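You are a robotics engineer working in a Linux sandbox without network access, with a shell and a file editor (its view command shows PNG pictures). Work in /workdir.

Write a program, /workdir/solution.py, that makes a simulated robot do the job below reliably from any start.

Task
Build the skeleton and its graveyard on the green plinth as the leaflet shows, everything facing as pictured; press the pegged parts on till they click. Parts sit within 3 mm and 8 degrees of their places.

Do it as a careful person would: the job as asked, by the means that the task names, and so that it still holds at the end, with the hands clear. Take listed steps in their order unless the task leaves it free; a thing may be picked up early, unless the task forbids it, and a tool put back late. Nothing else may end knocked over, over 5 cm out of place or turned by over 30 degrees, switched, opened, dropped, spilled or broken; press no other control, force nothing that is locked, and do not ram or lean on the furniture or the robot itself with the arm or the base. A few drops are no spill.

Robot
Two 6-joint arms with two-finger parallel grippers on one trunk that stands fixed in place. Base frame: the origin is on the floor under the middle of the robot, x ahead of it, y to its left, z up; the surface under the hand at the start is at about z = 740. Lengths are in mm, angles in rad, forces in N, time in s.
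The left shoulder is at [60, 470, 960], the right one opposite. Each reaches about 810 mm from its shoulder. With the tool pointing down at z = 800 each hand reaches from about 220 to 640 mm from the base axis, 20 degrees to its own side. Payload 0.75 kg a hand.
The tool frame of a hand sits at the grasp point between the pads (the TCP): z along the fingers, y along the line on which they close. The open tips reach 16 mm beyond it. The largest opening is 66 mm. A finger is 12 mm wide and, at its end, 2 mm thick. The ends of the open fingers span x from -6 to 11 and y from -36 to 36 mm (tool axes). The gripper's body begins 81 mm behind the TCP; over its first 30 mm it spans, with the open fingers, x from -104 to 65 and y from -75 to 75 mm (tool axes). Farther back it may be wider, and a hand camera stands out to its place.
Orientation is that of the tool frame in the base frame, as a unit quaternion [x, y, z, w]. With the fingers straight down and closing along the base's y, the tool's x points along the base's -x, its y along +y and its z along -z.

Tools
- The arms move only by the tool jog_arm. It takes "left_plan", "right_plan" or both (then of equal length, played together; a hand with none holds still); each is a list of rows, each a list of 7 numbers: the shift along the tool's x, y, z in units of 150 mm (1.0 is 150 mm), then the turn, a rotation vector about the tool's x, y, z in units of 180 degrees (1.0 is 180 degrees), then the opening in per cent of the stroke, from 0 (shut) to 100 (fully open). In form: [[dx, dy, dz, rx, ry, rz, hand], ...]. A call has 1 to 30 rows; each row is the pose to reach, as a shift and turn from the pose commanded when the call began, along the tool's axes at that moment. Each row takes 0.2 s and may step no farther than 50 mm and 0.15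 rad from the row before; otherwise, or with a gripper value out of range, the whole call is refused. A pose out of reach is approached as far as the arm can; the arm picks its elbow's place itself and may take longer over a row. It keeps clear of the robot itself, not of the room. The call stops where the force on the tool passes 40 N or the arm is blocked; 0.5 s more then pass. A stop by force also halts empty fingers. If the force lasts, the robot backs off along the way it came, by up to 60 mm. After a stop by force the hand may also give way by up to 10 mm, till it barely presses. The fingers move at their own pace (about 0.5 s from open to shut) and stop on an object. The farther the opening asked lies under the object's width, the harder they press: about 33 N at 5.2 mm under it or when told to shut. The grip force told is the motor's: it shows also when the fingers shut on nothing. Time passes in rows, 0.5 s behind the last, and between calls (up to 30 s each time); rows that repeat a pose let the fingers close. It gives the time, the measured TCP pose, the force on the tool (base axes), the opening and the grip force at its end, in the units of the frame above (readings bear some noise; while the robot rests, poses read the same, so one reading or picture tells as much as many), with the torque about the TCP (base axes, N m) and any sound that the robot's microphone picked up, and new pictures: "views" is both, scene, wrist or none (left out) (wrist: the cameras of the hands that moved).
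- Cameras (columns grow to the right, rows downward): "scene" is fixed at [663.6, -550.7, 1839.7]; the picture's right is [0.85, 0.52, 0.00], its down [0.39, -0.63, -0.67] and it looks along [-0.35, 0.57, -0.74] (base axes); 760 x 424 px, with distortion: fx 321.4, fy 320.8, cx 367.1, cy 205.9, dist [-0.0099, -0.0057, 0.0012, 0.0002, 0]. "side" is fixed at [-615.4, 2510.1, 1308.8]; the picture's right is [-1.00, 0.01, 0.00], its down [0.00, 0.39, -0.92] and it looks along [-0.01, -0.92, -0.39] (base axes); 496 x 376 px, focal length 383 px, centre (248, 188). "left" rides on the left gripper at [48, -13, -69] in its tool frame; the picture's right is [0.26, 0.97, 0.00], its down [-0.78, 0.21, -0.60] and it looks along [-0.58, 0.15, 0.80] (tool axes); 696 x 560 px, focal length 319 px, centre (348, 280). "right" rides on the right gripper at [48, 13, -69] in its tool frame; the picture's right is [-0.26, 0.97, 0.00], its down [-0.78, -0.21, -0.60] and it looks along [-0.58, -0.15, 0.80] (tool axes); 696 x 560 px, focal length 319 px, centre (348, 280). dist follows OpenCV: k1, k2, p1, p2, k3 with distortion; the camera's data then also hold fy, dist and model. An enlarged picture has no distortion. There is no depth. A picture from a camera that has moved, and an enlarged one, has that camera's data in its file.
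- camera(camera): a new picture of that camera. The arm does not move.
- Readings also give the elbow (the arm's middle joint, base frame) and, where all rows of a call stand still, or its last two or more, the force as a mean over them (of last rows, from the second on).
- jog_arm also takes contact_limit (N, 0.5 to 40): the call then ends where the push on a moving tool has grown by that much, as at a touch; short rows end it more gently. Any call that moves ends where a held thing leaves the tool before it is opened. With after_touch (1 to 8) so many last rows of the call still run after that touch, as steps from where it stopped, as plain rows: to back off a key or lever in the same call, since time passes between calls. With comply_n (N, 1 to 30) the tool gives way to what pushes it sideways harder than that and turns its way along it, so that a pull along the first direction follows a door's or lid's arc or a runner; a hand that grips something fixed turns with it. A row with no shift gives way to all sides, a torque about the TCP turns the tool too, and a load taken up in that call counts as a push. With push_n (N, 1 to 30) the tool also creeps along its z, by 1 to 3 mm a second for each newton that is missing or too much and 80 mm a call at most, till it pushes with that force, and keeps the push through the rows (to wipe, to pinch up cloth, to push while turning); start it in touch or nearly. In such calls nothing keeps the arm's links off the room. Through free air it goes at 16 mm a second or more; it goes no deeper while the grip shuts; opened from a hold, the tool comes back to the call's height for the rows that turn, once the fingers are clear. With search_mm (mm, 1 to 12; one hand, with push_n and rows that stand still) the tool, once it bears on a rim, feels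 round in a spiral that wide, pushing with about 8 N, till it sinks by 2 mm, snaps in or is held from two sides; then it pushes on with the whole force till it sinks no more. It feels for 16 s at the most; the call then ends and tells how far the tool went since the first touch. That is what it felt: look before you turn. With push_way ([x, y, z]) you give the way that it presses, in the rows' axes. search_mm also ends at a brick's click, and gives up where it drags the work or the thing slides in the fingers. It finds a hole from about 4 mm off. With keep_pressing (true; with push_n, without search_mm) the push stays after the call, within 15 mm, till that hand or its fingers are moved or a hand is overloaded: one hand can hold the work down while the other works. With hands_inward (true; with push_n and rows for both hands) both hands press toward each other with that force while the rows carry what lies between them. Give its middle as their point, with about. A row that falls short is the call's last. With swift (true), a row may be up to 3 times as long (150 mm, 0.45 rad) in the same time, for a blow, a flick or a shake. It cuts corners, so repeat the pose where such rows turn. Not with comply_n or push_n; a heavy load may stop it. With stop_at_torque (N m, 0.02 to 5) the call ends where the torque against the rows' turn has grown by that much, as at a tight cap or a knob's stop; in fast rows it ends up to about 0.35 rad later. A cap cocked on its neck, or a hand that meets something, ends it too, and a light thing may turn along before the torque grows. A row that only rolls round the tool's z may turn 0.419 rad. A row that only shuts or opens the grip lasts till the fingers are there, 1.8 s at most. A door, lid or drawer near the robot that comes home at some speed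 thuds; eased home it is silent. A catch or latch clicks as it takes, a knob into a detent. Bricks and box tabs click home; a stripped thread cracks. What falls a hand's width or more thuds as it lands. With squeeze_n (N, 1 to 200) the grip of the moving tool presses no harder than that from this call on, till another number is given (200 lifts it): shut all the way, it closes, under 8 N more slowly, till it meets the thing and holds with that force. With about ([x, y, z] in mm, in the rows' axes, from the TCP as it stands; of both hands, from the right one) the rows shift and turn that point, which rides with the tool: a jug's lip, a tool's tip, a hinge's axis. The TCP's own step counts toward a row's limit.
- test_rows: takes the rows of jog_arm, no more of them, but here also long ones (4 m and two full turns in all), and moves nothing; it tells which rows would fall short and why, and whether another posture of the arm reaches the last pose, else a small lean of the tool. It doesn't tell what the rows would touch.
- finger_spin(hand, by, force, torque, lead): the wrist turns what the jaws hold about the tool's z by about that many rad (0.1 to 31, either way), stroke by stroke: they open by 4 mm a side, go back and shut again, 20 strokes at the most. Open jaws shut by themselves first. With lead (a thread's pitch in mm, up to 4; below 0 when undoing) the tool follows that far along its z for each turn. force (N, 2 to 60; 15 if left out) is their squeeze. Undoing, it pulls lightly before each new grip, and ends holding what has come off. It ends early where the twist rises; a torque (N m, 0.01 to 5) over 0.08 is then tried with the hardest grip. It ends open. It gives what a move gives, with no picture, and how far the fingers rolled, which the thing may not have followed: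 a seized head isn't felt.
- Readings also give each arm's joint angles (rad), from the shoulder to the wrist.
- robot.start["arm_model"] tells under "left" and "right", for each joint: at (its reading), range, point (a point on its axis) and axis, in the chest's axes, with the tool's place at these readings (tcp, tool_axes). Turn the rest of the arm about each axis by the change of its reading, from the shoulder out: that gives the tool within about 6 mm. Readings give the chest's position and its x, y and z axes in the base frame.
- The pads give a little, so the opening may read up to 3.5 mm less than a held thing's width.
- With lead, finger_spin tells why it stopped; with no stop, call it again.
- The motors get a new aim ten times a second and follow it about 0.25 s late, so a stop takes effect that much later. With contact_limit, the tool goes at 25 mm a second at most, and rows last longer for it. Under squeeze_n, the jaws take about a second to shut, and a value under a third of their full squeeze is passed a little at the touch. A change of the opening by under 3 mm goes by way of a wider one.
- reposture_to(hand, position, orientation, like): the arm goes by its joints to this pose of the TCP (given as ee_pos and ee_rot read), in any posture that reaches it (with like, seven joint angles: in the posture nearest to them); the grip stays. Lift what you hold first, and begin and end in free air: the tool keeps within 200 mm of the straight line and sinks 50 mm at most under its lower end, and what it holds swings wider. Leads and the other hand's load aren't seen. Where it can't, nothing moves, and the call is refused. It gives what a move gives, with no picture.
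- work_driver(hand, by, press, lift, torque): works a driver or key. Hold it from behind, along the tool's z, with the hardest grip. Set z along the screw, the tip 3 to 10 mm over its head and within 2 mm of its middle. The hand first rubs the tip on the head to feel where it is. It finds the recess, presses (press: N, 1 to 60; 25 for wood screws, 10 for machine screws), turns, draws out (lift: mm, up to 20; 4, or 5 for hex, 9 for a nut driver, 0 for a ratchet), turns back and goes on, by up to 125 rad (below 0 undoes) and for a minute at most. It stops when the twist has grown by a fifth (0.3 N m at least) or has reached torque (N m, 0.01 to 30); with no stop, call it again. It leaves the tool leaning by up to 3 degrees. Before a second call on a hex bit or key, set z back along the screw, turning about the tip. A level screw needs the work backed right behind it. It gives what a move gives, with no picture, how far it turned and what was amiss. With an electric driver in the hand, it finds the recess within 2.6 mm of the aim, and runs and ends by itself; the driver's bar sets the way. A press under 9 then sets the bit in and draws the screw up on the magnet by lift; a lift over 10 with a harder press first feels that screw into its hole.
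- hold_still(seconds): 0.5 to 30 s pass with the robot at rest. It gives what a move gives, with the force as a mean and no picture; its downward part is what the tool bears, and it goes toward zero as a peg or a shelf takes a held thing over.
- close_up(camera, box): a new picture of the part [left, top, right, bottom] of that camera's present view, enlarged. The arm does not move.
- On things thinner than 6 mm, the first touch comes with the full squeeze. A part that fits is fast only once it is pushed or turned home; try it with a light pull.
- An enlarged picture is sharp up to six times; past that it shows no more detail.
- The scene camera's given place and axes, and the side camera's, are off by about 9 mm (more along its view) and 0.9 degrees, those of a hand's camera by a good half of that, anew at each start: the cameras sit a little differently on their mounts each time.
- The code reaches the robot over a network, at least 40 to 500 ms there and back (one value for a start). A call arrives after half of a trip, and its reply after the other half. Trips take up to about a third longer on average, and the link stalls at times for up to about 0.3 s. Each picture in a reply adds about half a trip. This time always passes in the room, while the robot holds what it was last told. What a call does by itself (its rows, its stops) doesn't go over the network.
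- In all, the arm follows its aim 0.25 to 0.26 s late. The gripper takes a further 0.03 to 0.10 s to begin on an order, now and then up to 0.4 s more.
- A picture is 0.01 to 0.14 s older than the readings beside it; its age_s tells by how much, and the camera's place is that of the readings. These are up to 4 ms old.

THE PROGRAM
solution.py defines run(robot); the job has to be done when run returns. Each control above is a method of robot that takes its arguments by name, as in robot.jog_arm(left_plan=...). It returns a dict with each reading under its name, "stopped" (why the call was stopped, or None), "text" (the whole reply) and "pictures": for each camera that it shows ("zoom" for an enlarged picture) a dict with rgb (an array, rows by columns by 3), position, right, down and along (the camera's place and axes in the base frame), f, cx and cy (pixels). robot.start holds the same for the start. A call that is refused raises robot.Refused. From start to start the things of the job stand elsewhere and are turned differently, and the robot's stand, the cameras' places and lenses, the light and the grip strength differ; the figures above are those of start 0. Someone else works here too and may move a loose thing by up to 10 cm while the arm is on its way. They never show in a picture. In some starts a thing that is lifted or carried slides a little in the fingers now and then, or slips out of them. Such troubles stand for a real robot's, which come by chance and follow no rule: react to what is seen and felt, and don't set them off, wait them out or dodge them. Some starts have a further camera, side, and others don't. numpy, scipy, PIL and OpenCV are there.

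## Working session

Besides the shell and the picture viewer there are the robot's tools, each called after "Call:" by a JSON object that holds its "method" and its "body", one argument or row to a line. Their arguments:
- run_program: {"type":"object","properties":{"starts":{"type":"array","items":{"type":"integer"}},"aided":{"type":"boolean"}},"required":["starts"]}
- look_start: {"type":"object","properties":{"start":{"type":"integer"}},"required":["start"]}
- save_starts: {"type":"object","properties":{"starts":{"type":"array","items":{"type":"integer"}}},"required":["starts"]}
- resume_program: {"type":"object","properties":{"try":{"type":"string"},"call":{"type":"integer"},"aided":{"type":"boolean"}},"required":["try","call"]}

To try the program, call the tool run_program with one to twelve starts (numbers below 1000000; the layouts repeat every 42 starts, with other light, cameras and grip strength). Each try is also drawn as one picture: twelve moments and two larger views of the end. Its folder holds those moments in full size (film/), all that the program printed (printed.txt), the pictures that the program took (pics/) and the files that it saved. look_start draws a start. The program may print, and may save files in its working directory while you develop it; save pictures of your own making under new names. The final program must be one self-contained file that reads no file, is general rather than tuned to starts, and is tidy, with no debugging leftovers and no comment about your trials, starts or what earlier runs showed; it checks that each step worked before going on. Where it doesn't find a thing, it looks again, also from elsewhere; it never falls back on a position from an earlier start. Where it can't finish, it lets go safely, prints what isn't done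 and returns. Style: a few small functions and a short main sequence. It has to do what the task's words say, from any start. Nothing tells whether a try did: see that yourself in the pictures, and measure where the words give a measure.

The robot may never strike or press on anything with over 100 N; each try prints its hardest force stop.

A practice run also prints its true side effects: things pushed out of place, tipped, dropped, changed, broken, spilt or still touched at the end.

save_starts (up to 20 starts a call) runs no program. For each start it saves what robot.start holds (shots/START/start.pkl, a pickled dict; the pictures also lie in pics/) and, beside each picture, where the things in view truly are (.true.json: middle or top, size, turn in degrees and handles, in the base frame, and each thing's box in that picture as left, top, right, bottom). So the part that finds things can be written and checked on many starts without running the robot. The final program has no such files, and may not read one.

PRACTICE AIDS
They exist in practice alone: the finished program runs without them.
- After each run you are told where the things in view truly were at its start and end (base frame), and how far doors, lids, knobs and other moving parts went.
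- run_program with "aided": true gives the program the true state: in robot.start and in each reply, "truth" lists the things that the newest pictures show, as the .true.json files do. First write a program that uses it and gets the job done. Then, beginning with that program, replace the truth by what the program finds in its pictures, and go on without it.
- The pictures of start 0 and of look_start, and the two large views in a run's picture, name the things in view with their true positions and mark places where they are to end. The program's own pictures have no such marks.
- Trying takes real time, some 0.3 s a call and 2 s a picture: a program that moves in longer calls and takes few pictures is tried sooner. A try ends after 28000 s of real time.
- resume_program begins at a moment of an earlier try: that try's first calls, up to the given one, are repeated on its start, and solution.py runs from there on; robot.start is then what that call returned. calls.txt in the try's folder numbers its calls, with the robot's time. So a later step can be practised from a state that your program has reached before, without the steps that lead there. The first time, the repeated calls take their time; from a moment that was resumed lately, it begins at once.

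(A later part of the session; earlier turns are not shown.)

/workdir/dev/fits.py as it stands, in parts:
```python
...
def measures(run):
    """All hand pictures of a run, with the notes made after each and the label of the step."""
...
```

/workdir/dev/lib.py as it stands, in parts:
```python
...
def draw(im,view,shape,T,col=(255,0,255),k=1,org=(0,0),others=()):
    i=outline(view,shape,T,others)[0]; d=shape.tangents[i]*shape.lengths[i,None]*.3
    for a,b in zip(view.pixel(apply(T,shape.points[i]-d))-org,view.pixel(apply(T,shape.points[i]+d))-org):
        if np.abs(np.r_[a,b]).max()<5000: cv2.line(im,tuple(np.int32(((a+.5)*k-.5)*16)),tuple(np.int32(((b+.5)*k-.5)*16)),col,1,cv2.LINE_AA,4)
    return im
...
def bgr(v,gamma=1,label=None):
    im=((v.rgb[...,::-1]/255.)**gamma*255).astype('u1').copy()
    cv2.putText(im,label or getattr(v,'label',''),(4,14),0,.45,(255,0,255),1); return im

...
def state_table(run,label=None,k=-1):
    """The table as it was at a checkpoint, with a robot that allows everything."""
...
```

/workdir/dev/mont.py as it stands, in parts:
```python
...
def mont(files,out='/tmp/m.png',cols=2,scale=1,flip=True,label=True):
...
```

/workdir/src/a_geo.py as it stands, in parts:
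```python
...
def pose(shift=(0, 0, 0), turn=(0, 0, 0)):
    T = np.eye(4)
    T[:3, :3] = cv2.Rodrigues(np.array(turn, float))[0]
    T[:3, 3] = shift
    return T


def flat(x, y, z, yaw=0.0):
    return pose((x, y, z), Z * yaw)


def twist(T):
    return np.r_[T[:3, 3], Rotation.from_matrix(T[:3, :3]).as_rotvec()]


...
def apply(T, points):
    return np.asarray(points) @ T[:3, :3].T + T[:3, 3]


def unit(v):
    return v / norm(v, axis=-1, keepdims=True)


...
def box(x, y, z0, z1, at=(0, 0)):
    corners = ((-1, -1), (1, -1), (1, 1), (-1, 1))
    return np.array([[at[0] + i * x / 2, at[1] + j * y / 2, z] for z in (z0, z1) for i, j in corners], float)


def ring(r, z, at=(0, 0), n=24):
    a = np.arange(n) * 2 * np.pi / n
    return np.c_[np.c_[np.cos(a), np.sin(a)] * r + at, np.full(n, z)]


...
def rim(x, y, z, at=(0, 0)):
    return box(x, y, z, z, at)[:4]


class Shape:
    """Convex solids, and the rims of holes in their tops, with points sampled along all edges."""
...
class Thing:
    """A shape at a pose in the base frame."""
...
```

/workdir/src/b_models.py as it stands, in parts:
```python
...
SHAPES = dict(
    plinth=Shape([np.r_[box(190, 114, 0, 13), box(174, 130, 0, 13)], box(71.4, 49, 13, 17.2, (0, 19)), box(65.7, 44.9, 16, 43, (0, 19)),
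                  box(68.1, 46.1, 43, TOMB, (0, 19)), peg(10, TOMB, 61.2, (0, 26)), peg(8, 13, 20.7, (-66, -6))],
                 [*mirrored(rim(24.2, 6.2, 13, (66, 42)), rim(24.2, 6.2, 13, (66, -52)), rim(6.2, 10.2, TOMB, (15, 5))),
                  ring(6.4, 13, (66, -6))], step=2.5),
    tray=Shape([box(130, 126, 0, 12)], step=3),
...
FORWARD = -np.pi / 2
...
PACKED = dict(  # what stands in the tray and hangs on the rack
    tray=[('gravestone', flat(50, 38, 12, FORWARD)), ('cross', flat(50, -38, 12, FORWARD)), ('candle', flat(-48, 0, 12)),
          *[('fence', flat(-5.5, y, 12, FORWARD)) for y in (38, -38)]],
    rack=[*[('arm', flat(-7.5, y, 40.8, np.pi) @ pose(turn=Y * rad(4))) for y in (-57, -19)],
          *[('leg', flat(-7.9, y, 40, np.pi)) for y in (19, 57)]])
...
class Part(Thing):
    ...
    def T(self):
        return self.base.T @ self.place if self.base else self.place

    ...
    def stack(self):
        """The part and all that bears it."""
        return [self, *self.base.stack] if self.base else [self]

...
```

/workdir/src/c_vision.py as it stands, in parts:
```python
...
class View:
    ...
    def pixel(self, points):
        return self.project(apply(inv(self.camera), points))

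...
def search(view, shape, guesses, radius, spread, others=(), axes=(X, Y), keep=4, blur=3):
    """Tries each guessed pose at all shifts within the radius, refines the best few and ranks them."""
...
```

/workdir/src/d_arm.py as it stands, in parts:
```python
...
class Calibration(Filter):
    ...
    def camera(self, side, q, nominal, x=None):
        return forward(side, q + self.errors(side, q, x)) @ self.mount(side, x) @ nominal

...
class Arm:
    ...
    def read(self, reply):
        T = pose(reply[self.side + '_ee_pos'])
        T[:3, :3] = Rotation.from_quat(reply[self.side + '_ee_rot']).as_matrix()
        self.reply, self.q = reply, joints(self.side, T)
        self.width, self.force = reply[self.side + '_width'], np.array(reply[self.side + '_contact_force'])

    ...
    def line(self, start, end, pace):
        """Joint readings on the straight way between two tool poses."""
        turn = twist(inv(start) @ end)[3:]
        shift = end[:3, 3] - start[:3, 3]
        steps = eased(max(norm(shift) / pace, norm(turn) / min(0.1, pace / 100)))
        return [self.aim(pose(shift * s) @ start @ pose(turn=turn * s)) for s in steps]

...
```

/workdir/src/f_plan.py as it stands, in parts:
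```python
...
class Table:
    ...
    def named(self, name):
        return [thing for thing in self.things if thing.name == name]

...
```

```bash
cd /workdir; cat dev/build.sh dev/m10.py dev/logw.py dev/common.py dev/lib.py dev/lay.py dev/t36.py dev/ov.py dev/fits.py; ls dev runs; df -h . | tail -1
```

```text
#!/bin/bash
# usage: build.sh main.py [run label]
cd /workdir; cat src/[a-y]_*.py dev/logw.py dev/common.py $1 > solution.py
if [ -n "$2" ]; then (cd dev; python - $2 $3 <<'P' >> ../solution.py
import sys,pickle,base64
from rl import load
st=[kw for n,kw,r in load(sys.argv[1]) if n=='note' and kw['what']=='state' and (kw['label']==sys.argv[2] or str(kw['n'])==sys.argv[2])][-1]
print('resume at call',st['n'],file=sys.stderr)
print("N0=%d"%st["n"])
print("import base64\nSTATE=_pk.loads(base64.b64decode(%r))"%base64.b64encode(pickle.dumps(st['state'])))
P
); fi
python -m py_compile solution.py && rm -rf __pycache__ && wc -l solution.py

def run(robot):
    import traceback
    global survey, bring_plinth
    robot = Logged(robot); robot.t0 = _time.time()
    robot.n = globals().get('N0', 0)
    if 'STATE' in globals():
        table, todo = restore(robot, STATE)
        survey, bring_plinth = (lambda t: 0), (lambda t: True)
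    else:
        table, todo = Table(robot), list(STEPS)
    try:
        build(table, todo)
        table.park(*table.arms)
    except BaseException as e:
        log(traceback.format_exc()); print('FAILED', repr(e))
    print('left', len(todo), 'real', round(_time.time() - robot.t0))
    robot.camera(camera='scene')
import pickle as _pk, cv2 as _cv2, time as _time
class Logged:
    """Development wrapper: records every call and reply."""
    def __init__(s,robot):
        s._r=robot; s.start=robot.start; s.Refused=robot.Refused; s._f=open('log.pkl','wb'); s.n=0; s._put('start',{},robot.start)
    def _put(s,name,kw,r):
        q=dict(r); q['pictures']={c:{**p,'rgb':_cv2.imencode('.jpg',p['rgb'],[_cv2.IMWRITE_JPEG_QUALITY,97,_cv2.IMWRITE_JPEG_SAMPLING_FACTOR,_cv2.IMWRITE_JPEG_SAMPLING_FACTOR_444])[1]} for c,p in r.get('pictures',{}).items()}
        _pk.dump((name,kw,q),s._f); s._f.flush()
    def note(s,what,**kw):
        _pk.dump(('note',dict(what=what,**kw),{}),s._f); s._f.flush()
    def __getattr__(s,name):
        def call(**kw):
            r=getattr(s._r,name)(**kw); s.n+=1; s._put(name,kw,r); return r
        return call

def things(reply):
    t = reply['truth']
    return t['things'] if isinstance(t, dict) else t

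def true_pose(t):
    return flat(*t['centre'][:2], t['foot_top_z'][0], rad(t['yaw']))

NAMES = {'gravestone': 'gravestone', 'grave cross': 'cross', 'picket fence': 'fence', 'toy candle': 'candle', 'top hat': 'hat', 'leg bone': 'leg', 'graveyard plinth': 'plinth',
         'arm bone': 'arm', 'backbone': 'backbone', 'pelvis': 'pelvis', 'ribcage': 'ribcage', 'grinning skull': 'skull', 'raven': 'raven', 'grinning pumpkin': 'pumpkin'}

def checkpoint(table, label, todo):
    robot = table.arms[0].robot
    arms = [(a.command, a.bias, a.band, a.unsure, a.opening, a.nominal) for a in table.arms]
    th = [(t.name, t.place, table.things.index(t.base) if t.base else None) for t in table.things]
    cal = table.arms[0].calibration
    robot.note('state', label=label, n=robot.n, state=(cal.x, cal.P, arms, th, table.mat, len(todo)))
    log('=====', label.upper(), 'call', robot.n, 'real', round(_time.time() - robot.t0))

def restore(robot, state):
    x, P, arms, th, mat, left = state
    robot.start['pictures'] = {s: robot.camera(camera=s)['pictures'][s] for s in ('left', 'right')}
    table = Table(robot); table.lay_out(mat)
    cal = table.arms[0].calibration; cal.x, cal.P = x, P
    for a, s in zip(table.arms, arms): a.command, a.bias, a.band, a.unsure, a.opening, a.nominal = s
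    table.things = [Part(n, T) for n, T, _ in th]
    for t, (_, _, b) in zip(table.things, th):
        if b is not None: t.base = table.things[b]
    robot.note('cal', x=cal.x, P=cal.P)
    return table, STEPS[len(STEPS) - left:]
import sys,pickle,json,glob,os
sys.path.insert(0,'/workdir/dev')
from rl import load
from mont import mont
for _f in sorted(glob.glob('/workdir/src/[a-x]_*.py')): exec(compile(open(_f).read(),_f,'exec'))
np.set_printoptions(precision=2,suppress=True,linewidth=220)
def log(*a): print(*[round(float(x), 2) if isinstance(x, (float, np.floating)) else x for x in a])
def draw(im,view,shape,T,col=(255,0,255),k=1,org=(0,0),others=()):
    i=outline(view,shape,T,others)[0]; d=shape.tangents[i]*shape.lengths[i,None]*.3
    for a,b in zip(view.pixel(apply(T,shape.points[i]-d))-org,view.pixel(apply(T,shape.points[i]+d))-org):
        if np.abs(np.r_[a,b]).max()<5000: cv2.line(im,tuple(np.int32(((a+.5)*k-.5)*16)),tuple(np.int32(((b+.5)*k-.5)*16)),col,1,cv2.LINE_AA,4)
    return im
def crop(view,shape,T,size=340,pad=1.25,lines=True,others=(),col=(255,0,255)):
    p=view.pixel(apply(T,shape.corners)); c=(p.min(0)+p.max(0))/2; h=max(np.ptp(p,axis=0).max()*pad/2,10); org=c-h; k=size/2/h
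    im=cv2.warpAffine(view.rgb[...,::-1],np.array([[k,0,(.5-org[0])*k-.5],[0,k,(.5-org[1])*k-.5]]),(size,size),flags=cv2.INTER_CUBIC)
    return draw(im,view,shape,T,col,k,org,others) if lines else im
class Dummy:
    def __init__(s,start): s.start=start
def replay(run):
    """Arms with the final calibration of a logged run, and its pictures as (note, side, view)."""
    Lg=load(run); cal=Calibration(); arms={s:Arm(Dummy(Lg[0][2]),s,type("T",(),dict(calibration=cal))) for s in('left','right')}
    for n,kw,r in Lg:
        if n=='note' and kw['what']=='cal': cal.x,cal.P=kw['x'],kw['P']
    out=[]; note=None
    for n,kw,r in Lg:
        if n=='note': note=kw
        elif 'left_ee_pos' in r:
            for a in arms.values(): a.read(r)
        if n in('camera','close_up') and kw['camera'] in arms:
            a=arms[kw['camera']]; v=a.view(r['pictures'].get('zoom') or r['pictures'][kw['camera']]); v.note=note; v.side=a.side; v.tool=a.tool; v.width=a.width; out.append(v); note=None
    return Lg,cal,arms,out
def ortho(views,z=TABLE,k=1.2,xr=(140,680),yr=(-640,640)):
    xs=np.arange(xr[1],xr[0],-1/k); ys=np.arange(yr[1],yr[0],-1/k)
    P=np.stack(np.broadcast_arrays(xs[:,None],ys[None],z),-1); best=np.zeros(P.shape[:2]); im=np.zeros(P.shape,np.uint8)
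    for v in views:
        px=v.pixel(P); d=v.camera[:3,3]-P; q=(d[...,2]/norm(d,axis=2))*v.at(v.free,px)
        c=cv2.remap(v.rgb[...,::-1],px.astype('f'),None,cv2.INTER_LINEAR); m=q>best; im[m]=c[m]; best[m]=q[m]
    return im
def canon(v,T,centre,half,size=400,grid_=True):
    """Re-projects the picture to look straight at the part, part's z upward (or its y, from above)."""
    c=apply(T,centre); eye=v.camera[:3,3]; z=unit(c-eye); up=T[:3,2] if abs(z@T[:3,2])<.97 else T[:3,1]
    x=unit(np.cross(z,up)); y=np.cross(z,x); C=pose(eye); C[:3,:3]=np.c_[x,y,z]; f=size/2/half*norm(c-eye)
    K=lambda f,c:np.array([[f,0,c[0]],[0,f,c[1]],[0,0,1]])
    H=K(f,(size/2-.5,)*2)@C[:3,:3].T@v.camera[:3,:3]@inv(K(v.f,v.centre))
    w=View(dict(rgb=cv2.warpPerspective(v.rgb,H,(size,size),flags=cv2.INTER_CUBIC),f=f,cx=size/2,cy=size/2),C)
    w.free=cv2.warpPerspective(v.free,H,(size,size),flags=cv2.INTER_NEAREST)
    d=-z@T[:3,:3]; w.label='az%.0f el%.0f'%(np.degrees(np.arctan2(d[1],d[0])),np.degrees(np.arcsin(d[2])))
    return w
def bgr(v,gamma=1,label=None):
    im=((v.rgb[...,::-1]/255.)**gamma*255).astype('u1').copy()
    cv2.putText(im,label or getattr(v,'label',''),(4,14),0,.45,(255,0,255),1); return im

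D=np.array([1,1,1,57.3,57.3,57.3])
def state_table(run,label=None,k=-1):
    """The table as it was at a checkpoint, with a robot that allows everything."""
    L=load('/workdir/runs/'+run.replace('_','_start'))
    st=[kw for n,kw,r in L if n=='note' and kw['what']=='state' and label in(None,kw['label'])][k]['state']
    class R(Dummy):
        def camera(s,camera): return {'pictures':{camera:s.start['pictures'][camera]}}
        def note(s,*a,**k): pass
        def test_rows(s,**k): return {'text':''}
    g=dict(globals()); exec(open('/workdir/dev/common.py').read(),g)
    t=g['restore'](R(L[0][2]),st)[0]
    for a in t.arms: a.q=a.aim(a.home); a.command=a.q+SAG
    return t
import json,glob,numpy as np
def truth(s):
    out={}
    for f in glob.glob(f'/workdir/shots/{s}/pics/*.true.json'):
        d=json.load(open(f)); d=d['things'] if isinstance(d,dict) else d
        for t in d: out[(t['name'],tuple(np.round(t['centre'][:2])))]=t
    return list(out.values())
if __name__=='__main__':
  for s in range(42):
    T=truth(s); g=lambda n:[t for t in T if t['name']==n]
    st=g('gravestone')[0]['centre']; p=g('graveyard plinth')[0]
    print(s,'d',round(st[0]-486),round(st[1]+260),'P',round(p['centre'][0]),round(p['centre'][1]),round(p['yaw']),*[f"{n.split()[-1][:3]} {t['centre'][0]:.0f},{t['centre'][1]:.0f}" for n in('grinning pumpkin','raven','pelvis','backbone','ribcage','grinning skull','top hat') for t in g(n)])
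from lib import *
import time
# dry run of planning, watching poses and parking for all steps
t=state_table(sys.argv[1],k=0)
for name,base,seat in STEPS:
    part=next(p for p in t.named(name) if p.stack[-1].name!='plinth'); base=t.named(base)[0]; t.tried.clear(); t0=time.time()
    for a in t.arms: a.q=a.aim(a.home); a.opening=OPEN
    import lib; old=lib.log; lib.log=lambda *a:0
    plan=t.plan(part,[(T,0) for T in part.alike(base.T@seat)])
    if not plan:
        part.put(t.plan(part,t.spots(part))[2]); plan=t.plan(part,[(T,0) for T in part.alike(base.T@seat)])
    arm,g,goal=plan; arm.held=part; arm.grasp=g; arm.opening=0; arm.width=g.width; part.put(inv(g.T),arm); arm.q=arm.aim(goal@pose(Z*(ENTRY[name]+18))@g.T)
    out=[]
    for k in range(3):
        try: T=watching_pose(t,arm.other,arm,goal,ENTRY[name]); arm.other.q=arm.other.aim(T); out.append(t.tried[-1].round(1))
        except Trouble: out.append('none')
    arm.held=None; part.put(seat,base); arm.opening=g.width+8; arm.q=arm.aim(goal@g.T@pose(-Z*45))
    print(name,arm.side,g.tilt,*out,[bool(a.way(a.home)) for a in(arm,arm.other)],round(time.time()-t0,1))
"""Overview of a run: per step the number of pecks, watches and the troubles."""
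import sys,glob,re
for d in sorted(glob.glob(f'/workdir/runs/{int(sys.argv[1]):03d}_*')):
    if len(sys.argv)>2 and d.split('start')[1] not in sys.argv[2:]: continue
    steps=[['SURVEY',[]]]
    for l in open(d+'/out.txt'):
        if l.startswith('====='): steps.append([l.split()[1],[]])
        else: steps[-1][1].append(l.strip())
    row=[]
    for n,L in steps:
        pecks=sum(l.startswith('dip 0') for l in L); w=sum(l.startswith('watch') for l in L); f=sum(l.startswith('set down') for l in L)
        tr=[re.sub(r'TROUBLE( in insert:)? |Trouble|the ','',l)[:44] for l in L if l.startswith(('TROUBLE','STOP','HELD'))]
        u=list(dict.fromkeys(tr))
        row.append(f"{n[:4].lower()}{pecks or ''}"+(f'w{w}' if w>1 else '')+(f'f{f}' if f else '')+(' <'+'; '.join(f'{t}'+(f' x{tr.count(t)}' if tr.count(t)>1 else '') for t in u[:4])+'>' if tr else ''))
    print(d.split('_')[-1][5:]+':',*row)
from lib import *
def measures(run):
    """All hand pictures of a run, with the notes made after each and the label of the step."""
    Lg=load(run); cal=Calibration()
    base=Lg[0][2]
    if 'left' not in base['pictures']: base['pictures']={s:[r['pictures'][s] for n,kw,r in Lg if n=='camera' and kw['camera']==s][0] for s in('left','right')}
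    arms={s:Arm(Dummy(base),s,type("T",(),dict(calibration=cal))) for s in('left','right')}
    out=[]; step='survey'
    class Lazy:
        def __getattr__(s,k):
            if '_v' not in s.__dict__:
                a=s.arm; a.width=s.width; s.__dict__['_v']=a.view(s.pic)
            return getattr(s.__dict__['_v'],k)
    for n,kw,r in Lg:
        if n=='note':
            if kw['what']=='cal': cal.x,cal.P=kw['x'],kw['P']
            if kw['what']=='state':
                step=kw['label']
                for a,s in zip(arms.values(),kw['state'][2]): a.nominal=s[-1]
            if out and kw['what']!='state': out[-1-kw.get('back',0)].notes.append(kw)
        elif 'left_ee_pos' in r:
            for a in arms.values(): a.read(r)
        if n in('camera','close_up') and kw['camera'] in arms:
            a=arms[kw['camera']]; v=Lazy(); v.arm=a; v.pic=r['pictures'].get('zoom') or r['pictures'][kw['camera']]; v.notes=[]; v.side=a.side; v.q0=a.q; v.width=a.width; v.step=step; v.truth=r.get('truth'); out.append(v)
    return out
def shown(v,lines=True,k=.5,gamma=.8,label=' '):
    im=cv2.resize(bgr(v,gamma,' '),None,fx=k,fy=k,interpolation=cv2.INTER_AREA)
    F=[n for n in v.notes if n['what'] in('fit','placed')]
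    if lines:
        for n,c in zip(F,((0,255,255),(255,0,255))): draw(im,v,SHAPES[n['name']],n['T'],c,k,others=[Thing(SHAPES[m['name']],m['T']) for m in F if m is not n])
    im=im[::-1,::-1].copy(); cv2.putText(im,label,(4,14),0,.45,(0,255,0),1)
    return im
if __name__=='__main__':
    # fits.py 033_start2 gravestone [indices]
    ims=[]
    for a in sys.argv[1:]:
        run,step,*idx=a.split(':')
        V=[v for v in measures('/workdir/runs/'+run.replace('_','_start')) if v.step==step]
        if not idx: print(a,[f"{i}{v.side[0]}"+''.join(n['name'][:2] for n in v.notes if 'name' in n) for i,v in enumerate(V)][:60]); continue
        ims+=[shown(V[int(i.strip('r'))],'r' not in i,label=f'{run} {step} {i}') for i in idx[0].split(',')]
    if ims: mont(ims,cols=4,flip=False)
dev:
again.py
base.py
build.sh
bundle.py
cal0.pkl
common.py
f1.py
f2.py
f3.py
f4.py
f5.py
f6.py
f7.py
fit2.py
fitm.py
fits.py
gather.py
lay.py
lib.py
lint.py
logw.py
m1.py
m10.py
m2.py
m3.py
m4.py
m5.py
m6.py
m7.py
m8.py
m9.py
mont.py
ov.py
parts.py
parts0.pkl
parts1.pkl
rect.py
rl.py
show.py
t1.py
t10.py
t11.py
t12.py
t13.py
t14.py
t15.py
t16.py
t17.py
t18.py
t19.py
t2.py
t20.py
t21.py
t22.py
t23.py
t24.py
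t25.py
t26.py
t27.py
t28.py
t29.py
t3.py
t30.py
t31.py
t32.py
t33.py
t34.py
t35.py
t36.py
t37.py
t38.py
t4.py
t5.py
t6.py
t7.py
t8.py
t9.py
v1.py
vis.py

runs:
004_start0
005_start0
006_start0
007_start0
008_start0
008_start42
009_start0
010_start0
011_start0
011_start30
011_start5
012_start0
013_start0
014_start0
015_start0
016_start0
017_start0
018_start0
019_start0
019_start42
020_start0
021_start0
022_start0
022_start42
023_start0
024_start0
025_start0
026_start42
027_start0
028_start0
029_start0
030_start12
030_start24
030_start26
030_start35
030_start5
030_start7
031_start0
031_start1
031_start2
031_start3
031_start4
031_start6
032_start0
032_start1
032_start3
033_start0
033_start1
033_start2
033_start3
033_start4
034_start10
034_start11
034_start12
034_start13
034_start14
034_start5
034_start6
034_start7
034_start8
034_start9
035_start14
035_start15
035_start16
035_start17
035_start18
035_start19
035_start20
035_start21
035_start22
035_start24
035_start26
035_start9
/dev/vda        252G  8.7G   73G  11% /
```

```bash
cd /workdir; python dev/ov.py 35; cat dev/t37.py; cat dev/lint.py dev/mont.py; python dev/lay.py | head -44
```

```text
14: survf2 fenc1 fenc5w2 cros1 grav1 cand1 pump1 rave2 pelv1 leg1 leg1 back1 ribc1 arm1 arm1 <Lost(arm)> skul1 hat1
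15: surv
16: survf4 fenc1 fenc1 cros1 grav2 cand1 pump2 rave2 pelv1 leg1 leg1 back1f1 ribc1 arm1 arm1 skul1 hat1
17: survf2 fenc3 fenc1 cros1 grav1 cand1 pump1f1 rave <('no hand can move raven') x8>
18: survf3 fenc2 fenc2 cros1 grav1 cand1 pump1 rave1 pelv1 leg2 leg1 back1 ribc1 arm1 arm1 skul1 hat1
19: survf3 fenc1 fenc1 cros1 grav1 cand1 pump1 rave <('no hand can move raven') x8>
20: survf3 fenc1 fenc1 cros1 grav1 cand1 pump1f1 rave1 pelv1 leg1 leg1 back1 ribc2 arm1 arm1 skulf1 <STOP stopped in row 10 (left hand): held thi; ('stopped in row 10 (left hand): held thing ; ('not found: skull')>
21: survf1 <STOP stopped in row 9 (left hand): held thin; ('stopped in row 9 (left hand): held thing l; ('not found: skull')> fenc <Lost(plinth); ('not found: plinth'); ('there is no free way for arm') x6>
22: survf4 fenc1 fenc1 cros1 grav1 cand1 pump1f1 <STOP None [ 0.9 -1.   2.1 -0.   0.5 -0.9] [0; ('arm could not get there')> rave1 pelv1 leg1 leg3 back1 ribc1 arm1 arm1 <Lost(arm) x7> skul1 hat1
24: survf4 fenc2 fenc1 cros1 grav1 cand1 pump1f1 rave1 pelv1 leg1 leg2 back1 ribc1 arm1 arm2 skul1 hat1
26: survf3 fenc2 fenc2 cros1 grav3 cand1 pump1 rave1 pelv1 leg1 leg1 back1 ribc1 arm1 arm1 skul1 hat1
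9: survf3 fenc1 fenc1 cros1 grav1 cand1 pumpf1 <Lost(plinth) x7>
from lib import *
# the carry in which a part was dropped
for run in ('033_start0','035_start20','035_start21'):
    L=[x for x in load('/workdir/runs/'+run) if x[0]!='note']
    i=[k for k,(n,kw,r) in enumerate(L) if 'left the tool' in (r.get('stopped') or '')][0]
    side='left' if 'left_plan' in L[i][1] else 'right'
    print(run,i)
    for n,kw,r in L[i-3:i+2]:
        if n=='jog_arm': print('  ',r['clock'],[(k[0],len(v)) for k,v in kw.items()],r[side+'_ee_pos'],r[side+'_width'],r[side+'_grip_force'],[l for l in r['text'].split('\n') if 'heard' in l])
    T=[t for n,kw,r in L[i:] if r.get('truth') for t in (r['truth']['things'] if isinstance(r['truth'],dict) else r['truth']) if ('skull' if '35' in run else 'cross') in t['name']]
    print('  ',{k:v for k,v in T[0].items() if k not in('box','handles','boxes')} if T else None)
import ast,sys,builtins
t=ast.parse(open('/workdir/solution.py').read())
defined=set(dir(builtins))|{'STATE'}
for n in ast.walk(t):
    if isinstance(n,ast.Name) and isinstance(n.ctx,ast.Store): defined.add(n.id)
    elif isinstance(n,(ast.FunctionDef,ast.ClassDef)): defined.add(n.name)
    elif isinstance(n,ast.arg): defined.add(n.arg)
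    elif isinstance(n,ast.alias): defined.add((n.asname or n.name).split('.')[0])
    elif isinstance(n,ast.ExceptHandler) and n.name: defined.add(n.name)
used={n.id for n in ast.walk(t) if isinstance(n,ast.Name) and isinstance(n.ctx,ast.Load)}
attrs={n.attr for n in ast.walk(t) if isinstance(n,ast.Attribute)}
print('undefined',used-defined)
print('unused',{n.name for n in ast.walk(t) if isinstance(n,(ast.FunctionDef,ast.ClassDef)) and n.name not in used|attrs and n.name[0]!='_'}|{(n.asname or n.name) for n in ast.walk(t) if isinstance(n,ast.alias) and (n.asname or n.name) not in used})
import sys,cv2,numpy as np,os
def mont(files,out='/tmp/m.png',cols=2,scale=1,flip=True,label=True):
    ims=[]
    for f in files:
        im=cv2.imread(f) if isinstance(f,str) else f
        if flip: im=im[::-1,::-1].copy()
        if scale!=1: im=cv2.resize(im,None,fx=scale,fy=scale,interpolation=cv2.INTER_AREA if scale<1 else cv2.INTER_CUBIC)
        if label and isinstance(f,str): cv2.putText(im,os.path.basename(f)[:-4],(4,16),0,0.5,(255,0,255),1)
        ims.append(im)
    h=max(i.shape[0] for i in ims); w=max(i.shape[1] for i in ims)
    rows=(len(ims)+cols-1)//cols
    M=np.zeros((rows*h,cols*w,3),np.uint8)
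    for k,i in enumerate(ims): M[k//cols*h:k//cols*h+i.shape[0],k%cols*w:k%cols*w+i.shape[1]]=i
    cv2.imwrite(out,M)
if __name__=='__main__':
    mont(sys.argv[4:],cols=int(sys.argv[1]),scale=float(sys.argv[2]),flip=sys.argv[3]=='1')
0 d 0 0 P 421 -101 -135 pum 220,-148 rav 233,-206 pel 472,232 bac 335,226 rib 212,63 sku 354,86
1 d 0 100 P 381 11 -88 pum 254,-100 rav 341,145 pel 499,23 bac 535,311 rib 351,309 sku 313,220
2 d 0 -50 P 427 -137 -17 pum 241,-274 rav 259,-83 pel 379,163 bac 329,102 rib 257,68 sku 251,-195
3 d 0 50 P 407 -29 -94 pum 533,-120 rav 291,-95 pel 261,50 bac 266,161 rib 360,181 sku 533,40
4 d 50 50 P 487 -53 -76 pum 599,-352 rav 351,-11 pel 328,-77 bac 475,255 rib 390,265 sku 422,119
5 d 50 150 P 518 32 1 pum 584,-135 rav 347,16 pel 356,173 bac 509,381 rib 395,333 sku 579,157
6 d 50 -50 P 451 -143 -90 pum 295,-235 rav 589,-453 pel 347,-152 bac 553,-107 rib 295,158 sku 432,39
7 d 50 0 P 518 -120 10 pum 266,-348 rav 542,7 pel 280,215 bac 600,68 rib 322,121 sku 367,-62
8 d 0 -50 P 401 -143 -90 pum 325,-415 rav 282,-234 bac 356,74 rib 272,6 sku 511,-54 hat 536,-500
9 d 0 0 P 443 -93 -25 pum 592,-378 rav 551,-272 pel 374,163 bac 539,96 rib 273,-7 sku 371,69
10 d 50 50 P 506 -23 -95 pum 289,-299 rav 423,-171 pel 396,185 bac 349,-23 rib 468,271 sku 381,75
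11 d 0 0 P 442 -68 -27 pum 289,-355 pel 285,-54 bac 466,219 rib 289,203 sku 351,101 hat 529,-399
12 d 100 50 P 512 -76 175 pum 352,-282 rav 300,-133 pel 448,172 bac 616,313 rib 454,259 sku 417,-221
13 d 0 0 P 394 -99 85 pum 546,-393 rav 213,-282 pel 244,187 bac 404,243 rib 336,100 sku 521,-44
14 d 50 0 P 457 -106 -104 pum 314,-201 rav 294,-393 pel 342,116 bac 344,168 rib 274,214 sku 405,52
15 d 0 0 P 397 -74 -92 pum 256,-49 rav 534,-73 pel 258,-121 bac 608,198 rib 272,101 sku 365,192
16 d 50 0 P 495 -104 -95 pum 340,-209 rav 359,-130 pel 286,-23 bac 541,26 rib 252,71 sku 430,94
17 d 0 0 P 404 -114 89 pum 547,-400 pel 233,121 bac 447,234 rib 270,192 sku 377,68 hat 274,-169
18 d 50 0 P 532 -88 -99 pum 344,-204 rav 286,-151 pel 374,-58 bac 590,176 rib 346,207 sku 362,113
19 d 0 0 P 405 -118 -81 pum 301,-413 rav 198,-145 pel 366,31 bac 409,201 rib 267,94 sku 539,-105
20 d 0 50 P 394 -19 -88 pum 526,-367 rav 501,-145 pel 283,47 bac 371,224 rib 228,258 sku 514,16
21 d 50 0 P 472 -108 -88 pum 281,-269 rav 308,-119 pel 307,136 bac 591,-2 rib 280,229 sku 322,28 hat 351,-169
22 d 0 0 P 376 -114 103 pum 253,-238 rav 243,-98 pel 374,57 bac 491,-87 rib 273,75 sku 386,160
23 d 0 0 P 409 -81 -85 pum 550,-344 rav 248,-333 pel 280,113 bac 270,181 rib 375,103 sku 528,-125
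24 d 0 -100 P 310 -193 -1 pum 546,-511 rav 271,-34 pel 246,76 bac 366,143 rib 535,157 sku 347,42
25 d 0 -100 P 380 -175 -82 pum 301,-363 rav 237,-246 pel 377,80 bac 286,169 rib 248,34 sku 375,-24
26 d 0 0 P 413 -110 -86 pum 355,-391 rav 280,-70 pel 271,104 bac 207,146 rib 271,251 sku 532,265
27 d 0 0 P 414 -112 172 pum 250,-320 rav 337,-385 pel 378,41 bac 330,176 rib 252,31 sku 516,239
28 d 50 -100 P 475 -214 -85 pum 310,-317 rav 306,-234 pel 405,-3 bac 240,45 rib 315,-21 sku 357,-144
29 d 0 0 P 400 -126 179 pum 280,-351 rav 334,2 pel 535,36 bac 294,197 rib 366,115 sku 398,4
30 d 0 -50 P 269 -83 96 pum 517,-463 rav 266,-368 pel 513,-182 bac 402,48 rib 325,121 sku 420,162
31 d 0 -100 P 427 -159 178 pum 277,-382 rav 262,-283 pel 537,-44 bac 389,9 rib 339,113 sku 312,-31
32 d 50 -50 P 496 -141 -22 pum 294,-432 rav 312,-283 pel 312,-106 bac 484,165 rib 307,96 sku 426,104
33 d 0 -50 P 436 -131 -144 pum 586,-417 bac 536,58 rib 327,165 sku 266,-23 hat 251,-249
34 d 0 50 P 456 -33 123 pum 282,-284 rav 300,-199 bac 551,165 rib 329,191 sku 287,102 hat 308,-16
35 d 50 150 P 339 -110 -85 pum 463,-11 rav 375,-266 pel 442,224 bac 408,379 rib 585,423 sku 590,142
36 d 50 -50 P 481 -149 1 pum 558,-471 rav 338,-6 pel 533,177 bac 492,-40 rib 307,151 sku 396,8
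37 d 0 -100 P 428 -169 -81 pum 555,-423 rav 261,-400 pel 394,77 bac 285,-224 rib 327,39 sku 273,-87
38 d 50 0 P 513 -155 0 pum 369,-396 rav 352,-123 pel 464,-7 bac 366,238 rib 495,221 sku 289,96
39 d 0 0 P 411 -73 166 pum 257,-355 rav 530,-239 pel 316,195 bac 461,232 rib 241,215 sku 336,109
40 d 0 -100 P 394 -214 -91 pum 269,-301 rav 399,-57 pel 502,-177 bac 342,108 rib 317,-72 sku 315,36
41 d 50 -50 P 443 -116 95 pum 267,-258 rav 550,-204 pel 267,-63 bac 446,41 rib 413,106 sku 269,202
```

View /workdir/start0/pics/000_scene.png

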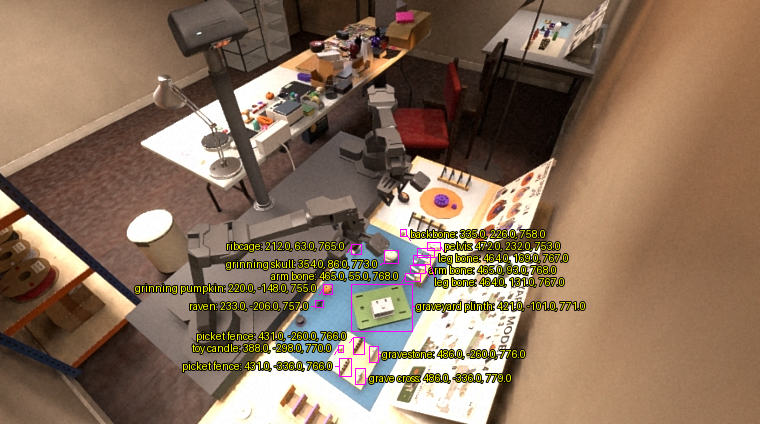

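```bash
cd /workdir; cp -r src old/src3; cat > dev/sub.py <<'E'
def sub(f,a,b,n=1):
    p='/workdir/src/'+f+'.py'; s=open(p).read()
    assert s.count(a)==n,(f,a,s.count(a))
    open(p,'w').write(s.replace(a,b))
E
cat > dev/t39.py <<'E'
from fits import *
# fit holder and members separately in logged pictures; print members' poses in the holder's frame
import collections
res=collections.defaultdict(list)
for run in sys.argv[1:]:
    V=measures('/workdir/runs/'+run.replace('_','_start'))
    t=state_table(run,k=0); gone=0
    for name in ('rack','tray'):
        H=t.named(name)[0]; mem=[p for p in t.things if p.base is H]
        for v in V:
            n=[n for n in v.notes if n.get('name')==name]
            if not n: continue
            f=search(v,SHAPES[name],[n[0]['T']],8,(4,4,4,.02,.02,.05),[Thing(p.shape,n[0]['T']@p.place) for p in mem],keep=4)[0]
            out=[]
            for p,(nm,pl) in zip(mem,PACKED[name]):
                g=search(v,p.shape,[f.T@pl],5,(3,3,.3,.02,.02,.05),[Thing(SHAPES[name],f.T)]+[Thing(q.shape,f.T@q.place) for q in mem if q is not p],keep=3)[0]
                if g.score>.55 and g.length>120 and f.score>.55: res[name,nm,pl[1,3]].append(twist(inv(f.T)@g.T)[:3]-pl[:3,3])
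            print(run,v.step,name,round(f.score,2),end='; ')
    print()
for k,r in res.items(): print(k,len(r),np.median(r,0),np.std(r,0))
E
cd dev; python - <<'E'
from sub import sub
sub('b_models',"tray=Shape([box(130, 126, 0, 12)], step=3),","tray=Shape([box(132, 124, 0, 12)], [*[rim(6.3, 24.6, 12, at) for at in product((50, -5.3), (38, -38))], ring(6.4, 12, (-48, 0))], step=3),")
sub('b_models',"rack=Shape([box(25, 145, 0, 40)], step=3),","rack=Shape([box(24, 143, 0, 40)], [rim(9.3 + np.sign(y), 6.4, 40, (-4, y)) for y in (-56.5, -18.8, 18.8, 56.5)], step=3),")
sub('b_models',"flat(-7.5, y, 40.8, np.pi) @ pose(turn=Y * rad(4))) for y in (-57, -19)]","flat(-4, y, 40.8, np.pi) @ pose(turn=Y * rad(4))) for y in (-56.5, -18.8)]")
sub('b_models',"flat(-7.9, y, 40, np.pi)) for y in (19, 57)]","flat(-4, y, 40, np.pi)) for y in (18.8, 56.5)]")
E
time python t39.py 035_14 035_22 035_16 035_18
```

```text
035_14 leg rack 0.81; 035_14 leg rack 0.86; 035_14 arm rack 0.86; 035_14 arm rack 0.77; 035_14 arm rack 0.89; 035_14 fence tray 0.86; 035_14 fence tray 0.86; 035_14 cross tray 0.81; 035_14 gravestone tray 0.76; 035_14 candle tray 0.92; 
035_22 leg rack 0.83; 035_22 leg rack 0.86; 035_22 arm rack 0.76; 035_22 arm rack 0.72; 035_22 arm rack 0.82; 035_22 arm rack 0.81; 035_22 arm rack 0.81; 035_22 arm rack 0.82; 035_22 arm rack 0.82; 035_22 arm rack 0.82; 035_22 arm rack 0.85; 035_22 fence tray 0.86; 035_22 fence tray 0.85; 035_22 cross tray 0.8; 035_22 gravestone tray 0.79; 035_22 candle tray 0.87; 
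035_16 leg rack 0.83; 035_16 leg rack 0.87; 035_16 arm rack 0.84; 035_16 arm rack 0.87; 035_16 fence tray 0.89; 035_16 fence tray 0.84; 035_16 cross tray 0.82; 035_16 gravestone tray 0.8; 035_16 candle tray 0.91; 
035_18 leg rack 0.87; 035_18 leg rack 0.89; 035_18 arm rack 0.84; 035_18 arm rack 0.89; 035_18 fence tray 0.89; 035_18 fence tray 0.85; 035_18 cross tray 0.8; 035_18 gravestone tray 0.82; 035_18 candle tray 0.9; 
('rack', 'leg', np.float64(18.8)) 4 [-0.79 -0.07  0.03] [0.42 0.07 0.02]
('rack', 'arm', np.float64(-56.5)) 11 [-1.41 -0.74  0.01] [0.24 0.55 0.06]
('rack', 'leg', np.float64(56.5)) 6 [-1.08  0.02  0.01] [0.08 0.17 0.01]
('rack', 'arm', np.float64(-18.8)) 14 [-1.55 -0.07  0.04] [0.14 0.98 0.07]
('tray', 'gravestone', np.float64(38.0)) 8 [-1.99 -0.27 -0.06] [0.38 0.14 0.04]
('tray', 'fence', np.float64(38.0)) 4 [-1.5  -0.36 -0.  ] [0.14 0.07 0.  ]
('tray', 'fence', np.float64(-38.0)) 8 [-1.58 -0.2  -0.01] [0.28 0.27 0.01]
('tray', 'cross', np.float64(-38.0)) 8 [-1.89 -0.03 -0.06] [0.05 0.05 0.01]
real	0m23.709s
user	0m22.413s
sys	0m0.698s
```

```bash
cd /workdir/dev; cat > t40.py <<'E'
from fits import *
ims=[]
for run,name,k in (('035_22','tray',3),('035_14','tray',1),('035_22','rack',4),('035_16','rack',1)):
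    V=measures('/workdir/runs/'+run.replace('_','_start'))
    t=state_table(run,k=0)
    H=t.named(name)[0]; mem=[p for p in t.things if p.base is H]
    v=[v for v in V if any(n.get('name')==name for n in v.notes)][k]
    n=[n for n in v.notes if n.get('name')==name]
    f=search(v,SHAPES[name],[n[0]['T']],8,(4,4,4,.02,.02,.05),[Thing(p.shape,n[0]['T']@p.place) for p in mem],keep=4)[0]
    im=bgr(v,.8,' '); draw(im,v,SHAPES[name],f.T,(0,255,255))
    for p in mem: draw(im,v,p.shape,f.T@p.place,(255,0,255),others=[Thing(SHAPES[name],f.T)])
    print(twist(f.T)*D); ims.append(im)
mont(ims,cols=2)
E
rm -f /tmp/m.png; python t40.py
```

```text
[ 434.62 -301.62  739.41   -0.06    0.21   -0.29]
[ 491.14 -300.44  740.      0.24    0.22    0.06]
[494.57 108.56 739.52   0.11  -0.09  -0.21]
[549.82 107.17 739.99  -0.03  -0.03  -0.7 ]
```

View /tmp/m.png

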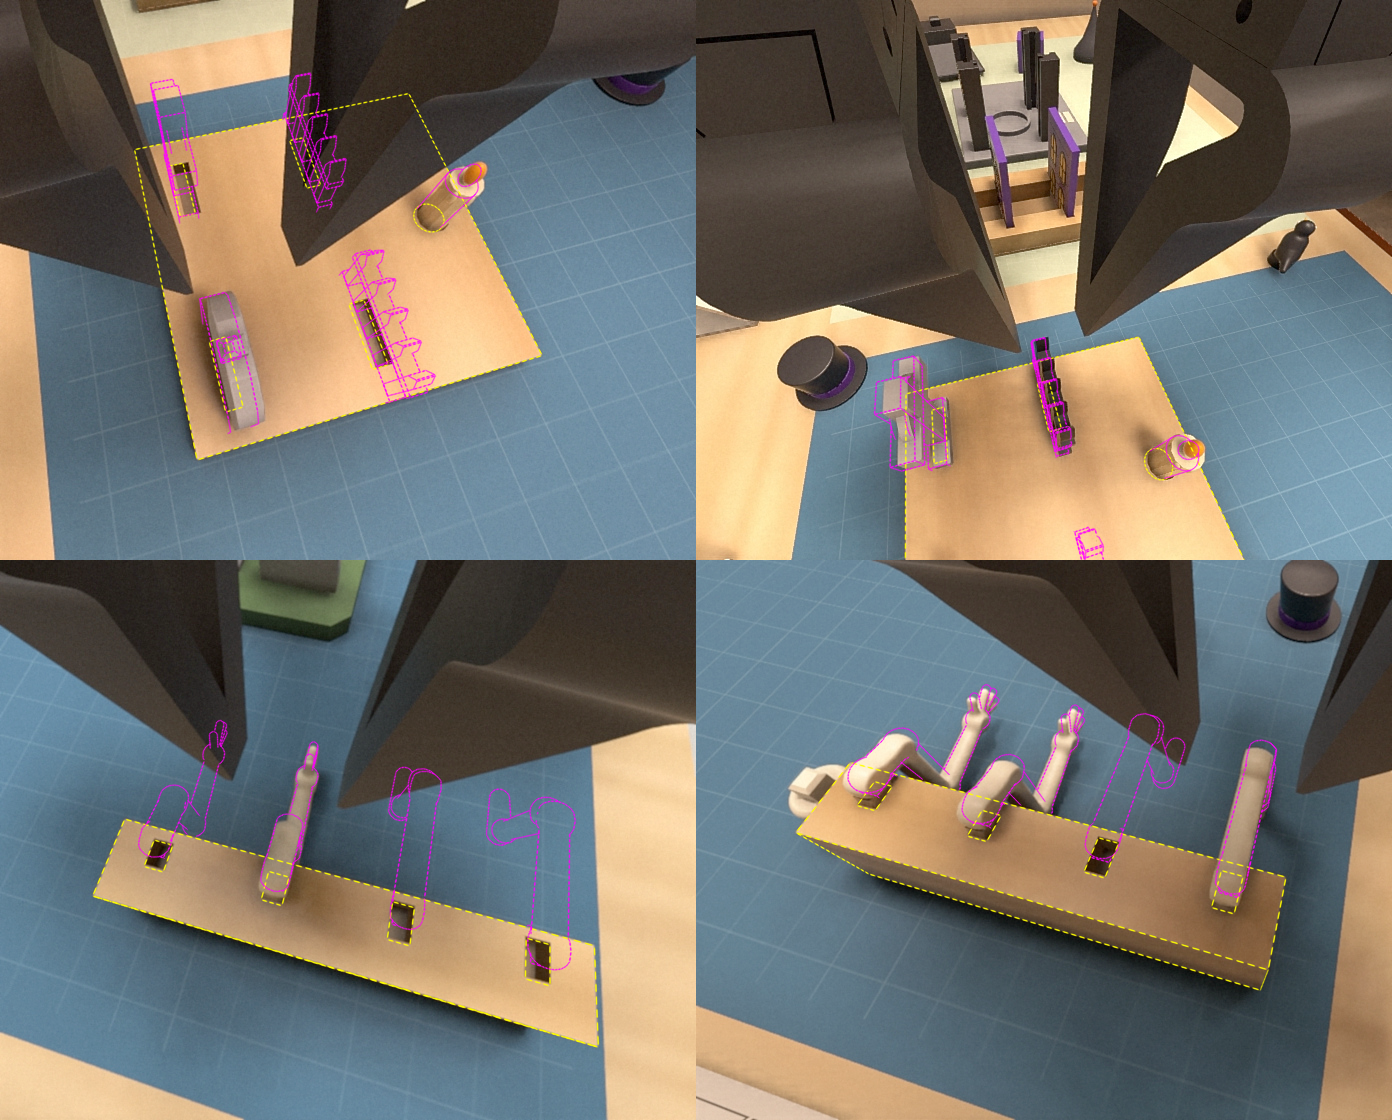

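```bash
cd /workdir/dev; python - <<'E'
from sub import sub
sub('b_models',"product((50, -5.3), (38, -38))], ring(6.4, 12, (-48, 0))]","product((48, -7), (38, -38))], ring(6.4, 12, (-50, 0))]")
sub('b_models',"6.4, 40, (-4, y))","6.4, 40, (-5, y))")
sub('b_models',"flat(-4, y, 40.8, np.pi)","flat(-5.5, y, 40.8, np.pi)")
sub('b_models',"flat(-4, y, 40, np.pi)","flat(-5, y, 40, np.pi)")
sub('b_models',"flat(50, 38, 12, FORWARD)), ('cross', flat(50, -38, 12, FORWARD)), ('candle', flat(-48, 0, 12))","flat(48, 38, 12, FORWARD)), ('cross', flat(48, -38, 12, FORWARD)), ('candle', flat(-50, 0, 12))")
sub('b_models',"flat(-5.5, y, 12, FORWARD)","flat(-7, y, 12, FORWARD)")
sub('h_hands',"if fit.score < 0.45 or fit.length < 150:","if fit.score < 0.35 or fit.length < 150:")
E
sed -i 's/g.length>120/g.length>60/' t39.py; python t39.py 035_14 035_22 035_16 035_18 | tail -9; grep -n "sight\|found" ../runs/035_start15/out.txt | tail -40; tail -5 ../runs/035_start15/out.txt
```

```text
('rack', 'arm', np.float64(-18.8)) 20 [ 0.06  0.18 -0.02] [0.24 3.17 0.06]
('rack', 'leg', np.float64(18.8)) 4 [-0.09 -0.04  0.02] [0.41 0.03 0.01]
('rack', 'leg', np.float64(56.5)) 8 [0.04 0.15 0.01] [0.37 0.16 0.01]
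('rack', 'arm', np.float64(-56.5)) 11 [ 0.07 -0.8   0.01] [0.23 0.38 0.07]
('tray', 'gravestone', np.float64(38.0)) 8 [-0.   -0.37 -0.05] [0.43 0.1  0.05]
('tray', 'fence', np.float64(38.0)) 4 [ 0.08 -0.36 -0.01] [0.08 0.08 0.01]
('tray', 'fence', np.float64(-38.0)) 8 [-0.08 -0.24 -0.01] [0.16 0.28 0.02]
('tray', 'cross', np.float64(-38.0)) 8 [ 0.05  0.05 -0.04] [0.15 0.08 0.03]
('tray', 'candle', np.float64(0.0)) 11 [-0.2  -0.02  0.02] [0.33 0.17 0.02]
81:  sight [ 592.1 -263.5]
82:  sight [ 593.6 -305.8] bac 0.33/7
83:  sight [ 587.6 -132.4] bac 0.39/15
84:  sight [ 479.  -461.9] bac 0.32/4
85:  sight [ 445.8 -498.2] bac 0.40/19
86:  sight [ 583.4 -360.2]
87:  sight [ 550.3 -386.3] bac 0.31/2
88:  sight [444.4 300.5]
89:  sight [394.9 299.9]
90:  sight [196.4 210.5] bac 0.13/-32
91:  sight [348.3 297.3] bac 0.21/-14
92:  sight [405.  329.7]
93:  sight [375.6 273.3] bac 0.24/-12
94:  sight [336.5 269.7] bac 0.23/-14
95:  sight [415.9 273.2] bac 0.24/-12
96:  sight [585.7 109.9] bac 0.24/-10
97:  sight [599.5 278.9] bac 0.20/-18
98:  sight [541.2 202.8]
99:  sight [323.5 303.3] bac 0.25/-9
100:  sight [369.8 300.7]
101:  sight [344.9 331.5] bac 0.21/-17
102:  sight [419.5 297.1]
103:  sight [464.3 294.4]
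104:  sight [ 589.9 -266.8] bac 0.29/-2
105:  sight [ 591.7 -313.9] bac 0.34/6
106:  sight [ 586.6 -133.3] bac 0.44/24
107:  sight [ 548.6 -377.2] bac 0.26/-7
108:  sight [587.5 -10.3] bac 0.30/-1
109:  sight [ 444.3 -504.5] bac 0.35/8
110:  sight [ 398.1 -503.2]
111:  sight [ 388.8 -465.5]
112:  sight [ 359.7 -507.7]
113:  sight [ 427.3 -465. ] bac 0.36/10
114:  sight [ 467.8 -506.9]
115:  sight [ 344.6 -471.3]
116:  sight [ 477.8 -464. ] bac 0.32/4
117:  sight [ 591.8 -211. ]
118:  sight [ 582.4 -362.4] bac 0.30/1
130:    raise Trouble('not found: ' + ', '.join(part.name for part in best))
131:<run_path>.Trouble: not found: backbone
    ~~~~~~~~~~^^^^^^^^^^^^^^^^^^^^^^^^^^^^^^^^^^^^^^^^
  File "solution.py", line 1166, in find_loose
    raise Trouble('not found: ' + ', '.join(part.name for part in best))
<run_path>.Trouble: not found: backbone
```

```bash
cd /workdir/dev; python t37.py; grep -h "slid\|slip" ../runs/03[0-5]*/out.txt ../runs/03[0-5]*/printed.txt | sort | uniq -c | head; grep -c "swung" ../runs/03[45]*/out.txt | tr '\n' ' '
```

```text
033_start0 368
   762.2 [('r', 3)] [485.2, -336.5, 805.1] 7.1 32.9 []
   765.5 [('r', 11)] [485.0, -336.2, 820.9] 7.1 32.9 []
   772.5 [('r', 27)] [349.1, -78.8, 853.6] 0.0 23.7 []
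   774.3 [('r', 3)] [349.3, -78.7, 853.6] 16.1 0.0 []
   {'name': 'grave cross', 'centre': [361.0, -265.0, 758.0], 'size': [38.0, 8.0, 72.0], 'yaw': -86.0, 'tilt': 84, 'foot_top_z': [735.0, 780.0]}
035_start20 1054
   1888.1 [('l', 9)] [406.2, 150.7, 790.3] 52.6 0.0 []
   1889.6 [('l', 4)] [407.7, 150.5, 790.4] 52.6 0.2 []
   1891.0 [('l', 3)] [407.6, 150.5, 790.5] 38.6 33.3 []
   1893.6 [('l', 11)] [407.2, 150.2, 805.5] 0.0 22.4 []
   1895.0 [('l', 3)] [407.2, 150.2, 805.4] 46.8 0.1 []
   {'name': 'grinning skull', 'centre': [370.0, 278.0, 764.0], 'size': [40.0, 52.0, 66.0], 'yaw': 45.0, 'tilt': 92, 'foot_top_z': [732.0, 797.0]}
035_start21 145
   349.7 [('l', 3)] [322.2, 34.4, 791.5] 38.9 32.9 []
   352.8 [('l', 11)] [322.6, 33.7, 808.2] 38.9 32.4 []
   355.8 [('l', 30)] [323.1, 33.2, 899.7] 0.0 25.8 []
   357.6 [('l', 3)] [322.6, 34.3, 899.7] 46.9 0.0 []
   {'name': 'grinning skull', 'centre': [358.0, -12.0, 761.0], 'size': [40.0, 52.0, 66.0], 'yaw': 89.0, 'tilt': 96, 'foot_top_z': [732.0, 790.0]}
../runs/034_start10/out.txt:0 ../runs/034_start11/out.txt:0 ../runs/034_start12/out.txt:0 ../runs/034_start13/out.txt:0 ../runs/034_start14/out.txt:0 ../runs/034_start5/out.txt:0 ../runs/034_start6/out.txt:0 ../runs/034_start7/out.txt:0 ../runs/034_start8/out.txt:0 ../runs/034_start9/out.txt:0 ../runs/035_start14/out.txt:8 ../runs/035_start15/out.txt:0 ../runs/035_start16/out.txt:12 ../runs/035_start17/out.txt:0 ../runs/035_start18/out.txt:8 ../runs/035_start19/out.txt:0 ../runs/035_start20/out.txt:6 ../runs/035_start21/out.txt:0 ../runs/035_start22/out.txt:9 ../runs/035_start24/out.txt:10 ../runs/035_start26/out.txt:1 ../runs/035_start9/out.txt:0 
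```

```bash
cd /workdir/dev; cat > t41.py <<'E'
from fits import *
ims=[]
for run in ('035_14','035_16','035_18','035_22','035_24','035_26'):
    V=measures('/workdir/runs/'+run.replace('_','_start'))
    C=[(v,n) for v in V for n in v.notes if n.get('name')=='gravestone' and v.step in('gravestone','raven')]
    def front(c,s): d=unit(apply(inv(c[1]['T']),c[0].camera[:3,3])-[0,0,25]); return s*d[1]
    for s in (-1,1):
        v,n=max(C,key=lambda c:front(c,s)+.2*(c[1]['what']=='placed'))
        if front((v,n),s)<.5: continue
        # orthographic picture of that face
        k=6; xs=np.arange(-25,25,1/k); zs=np.arange(60,-6,-1/k)
        P=np.stack(np.broadcast_arrays(xs[None]*-s,4.0*s,zs[:,None]),-1)
        im=cv2.remap(v.rgb[...,::-1],v.pixel(apply(n['T'],P)).astype('f'),None,cv2.INTER_CUBIC)
        for z in range(0,60,10): cv2.line(im,(0,int((60-z)*k)),(8,int((60-z)*k)),(0,255,0)); cv2.putText(im,str(z),(10,int((60-z)*k)+4),0,.35,(0,255,0))
        for x in range(-20,21,10): cv2.line(im,(int((x+25)*k),0),(int((x+25)*k),8),(0,255,0))
        cv2.putText(im,f'{run} y{s:+d} {front((v,n),s):.2f}',(40,24),0,.45,(255,0,255)); ims.append(im)
mont(ims,cols=5,flip=False)
E
rm -f /tmp/m.png; python t41.py
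```

```text
(no output)
```

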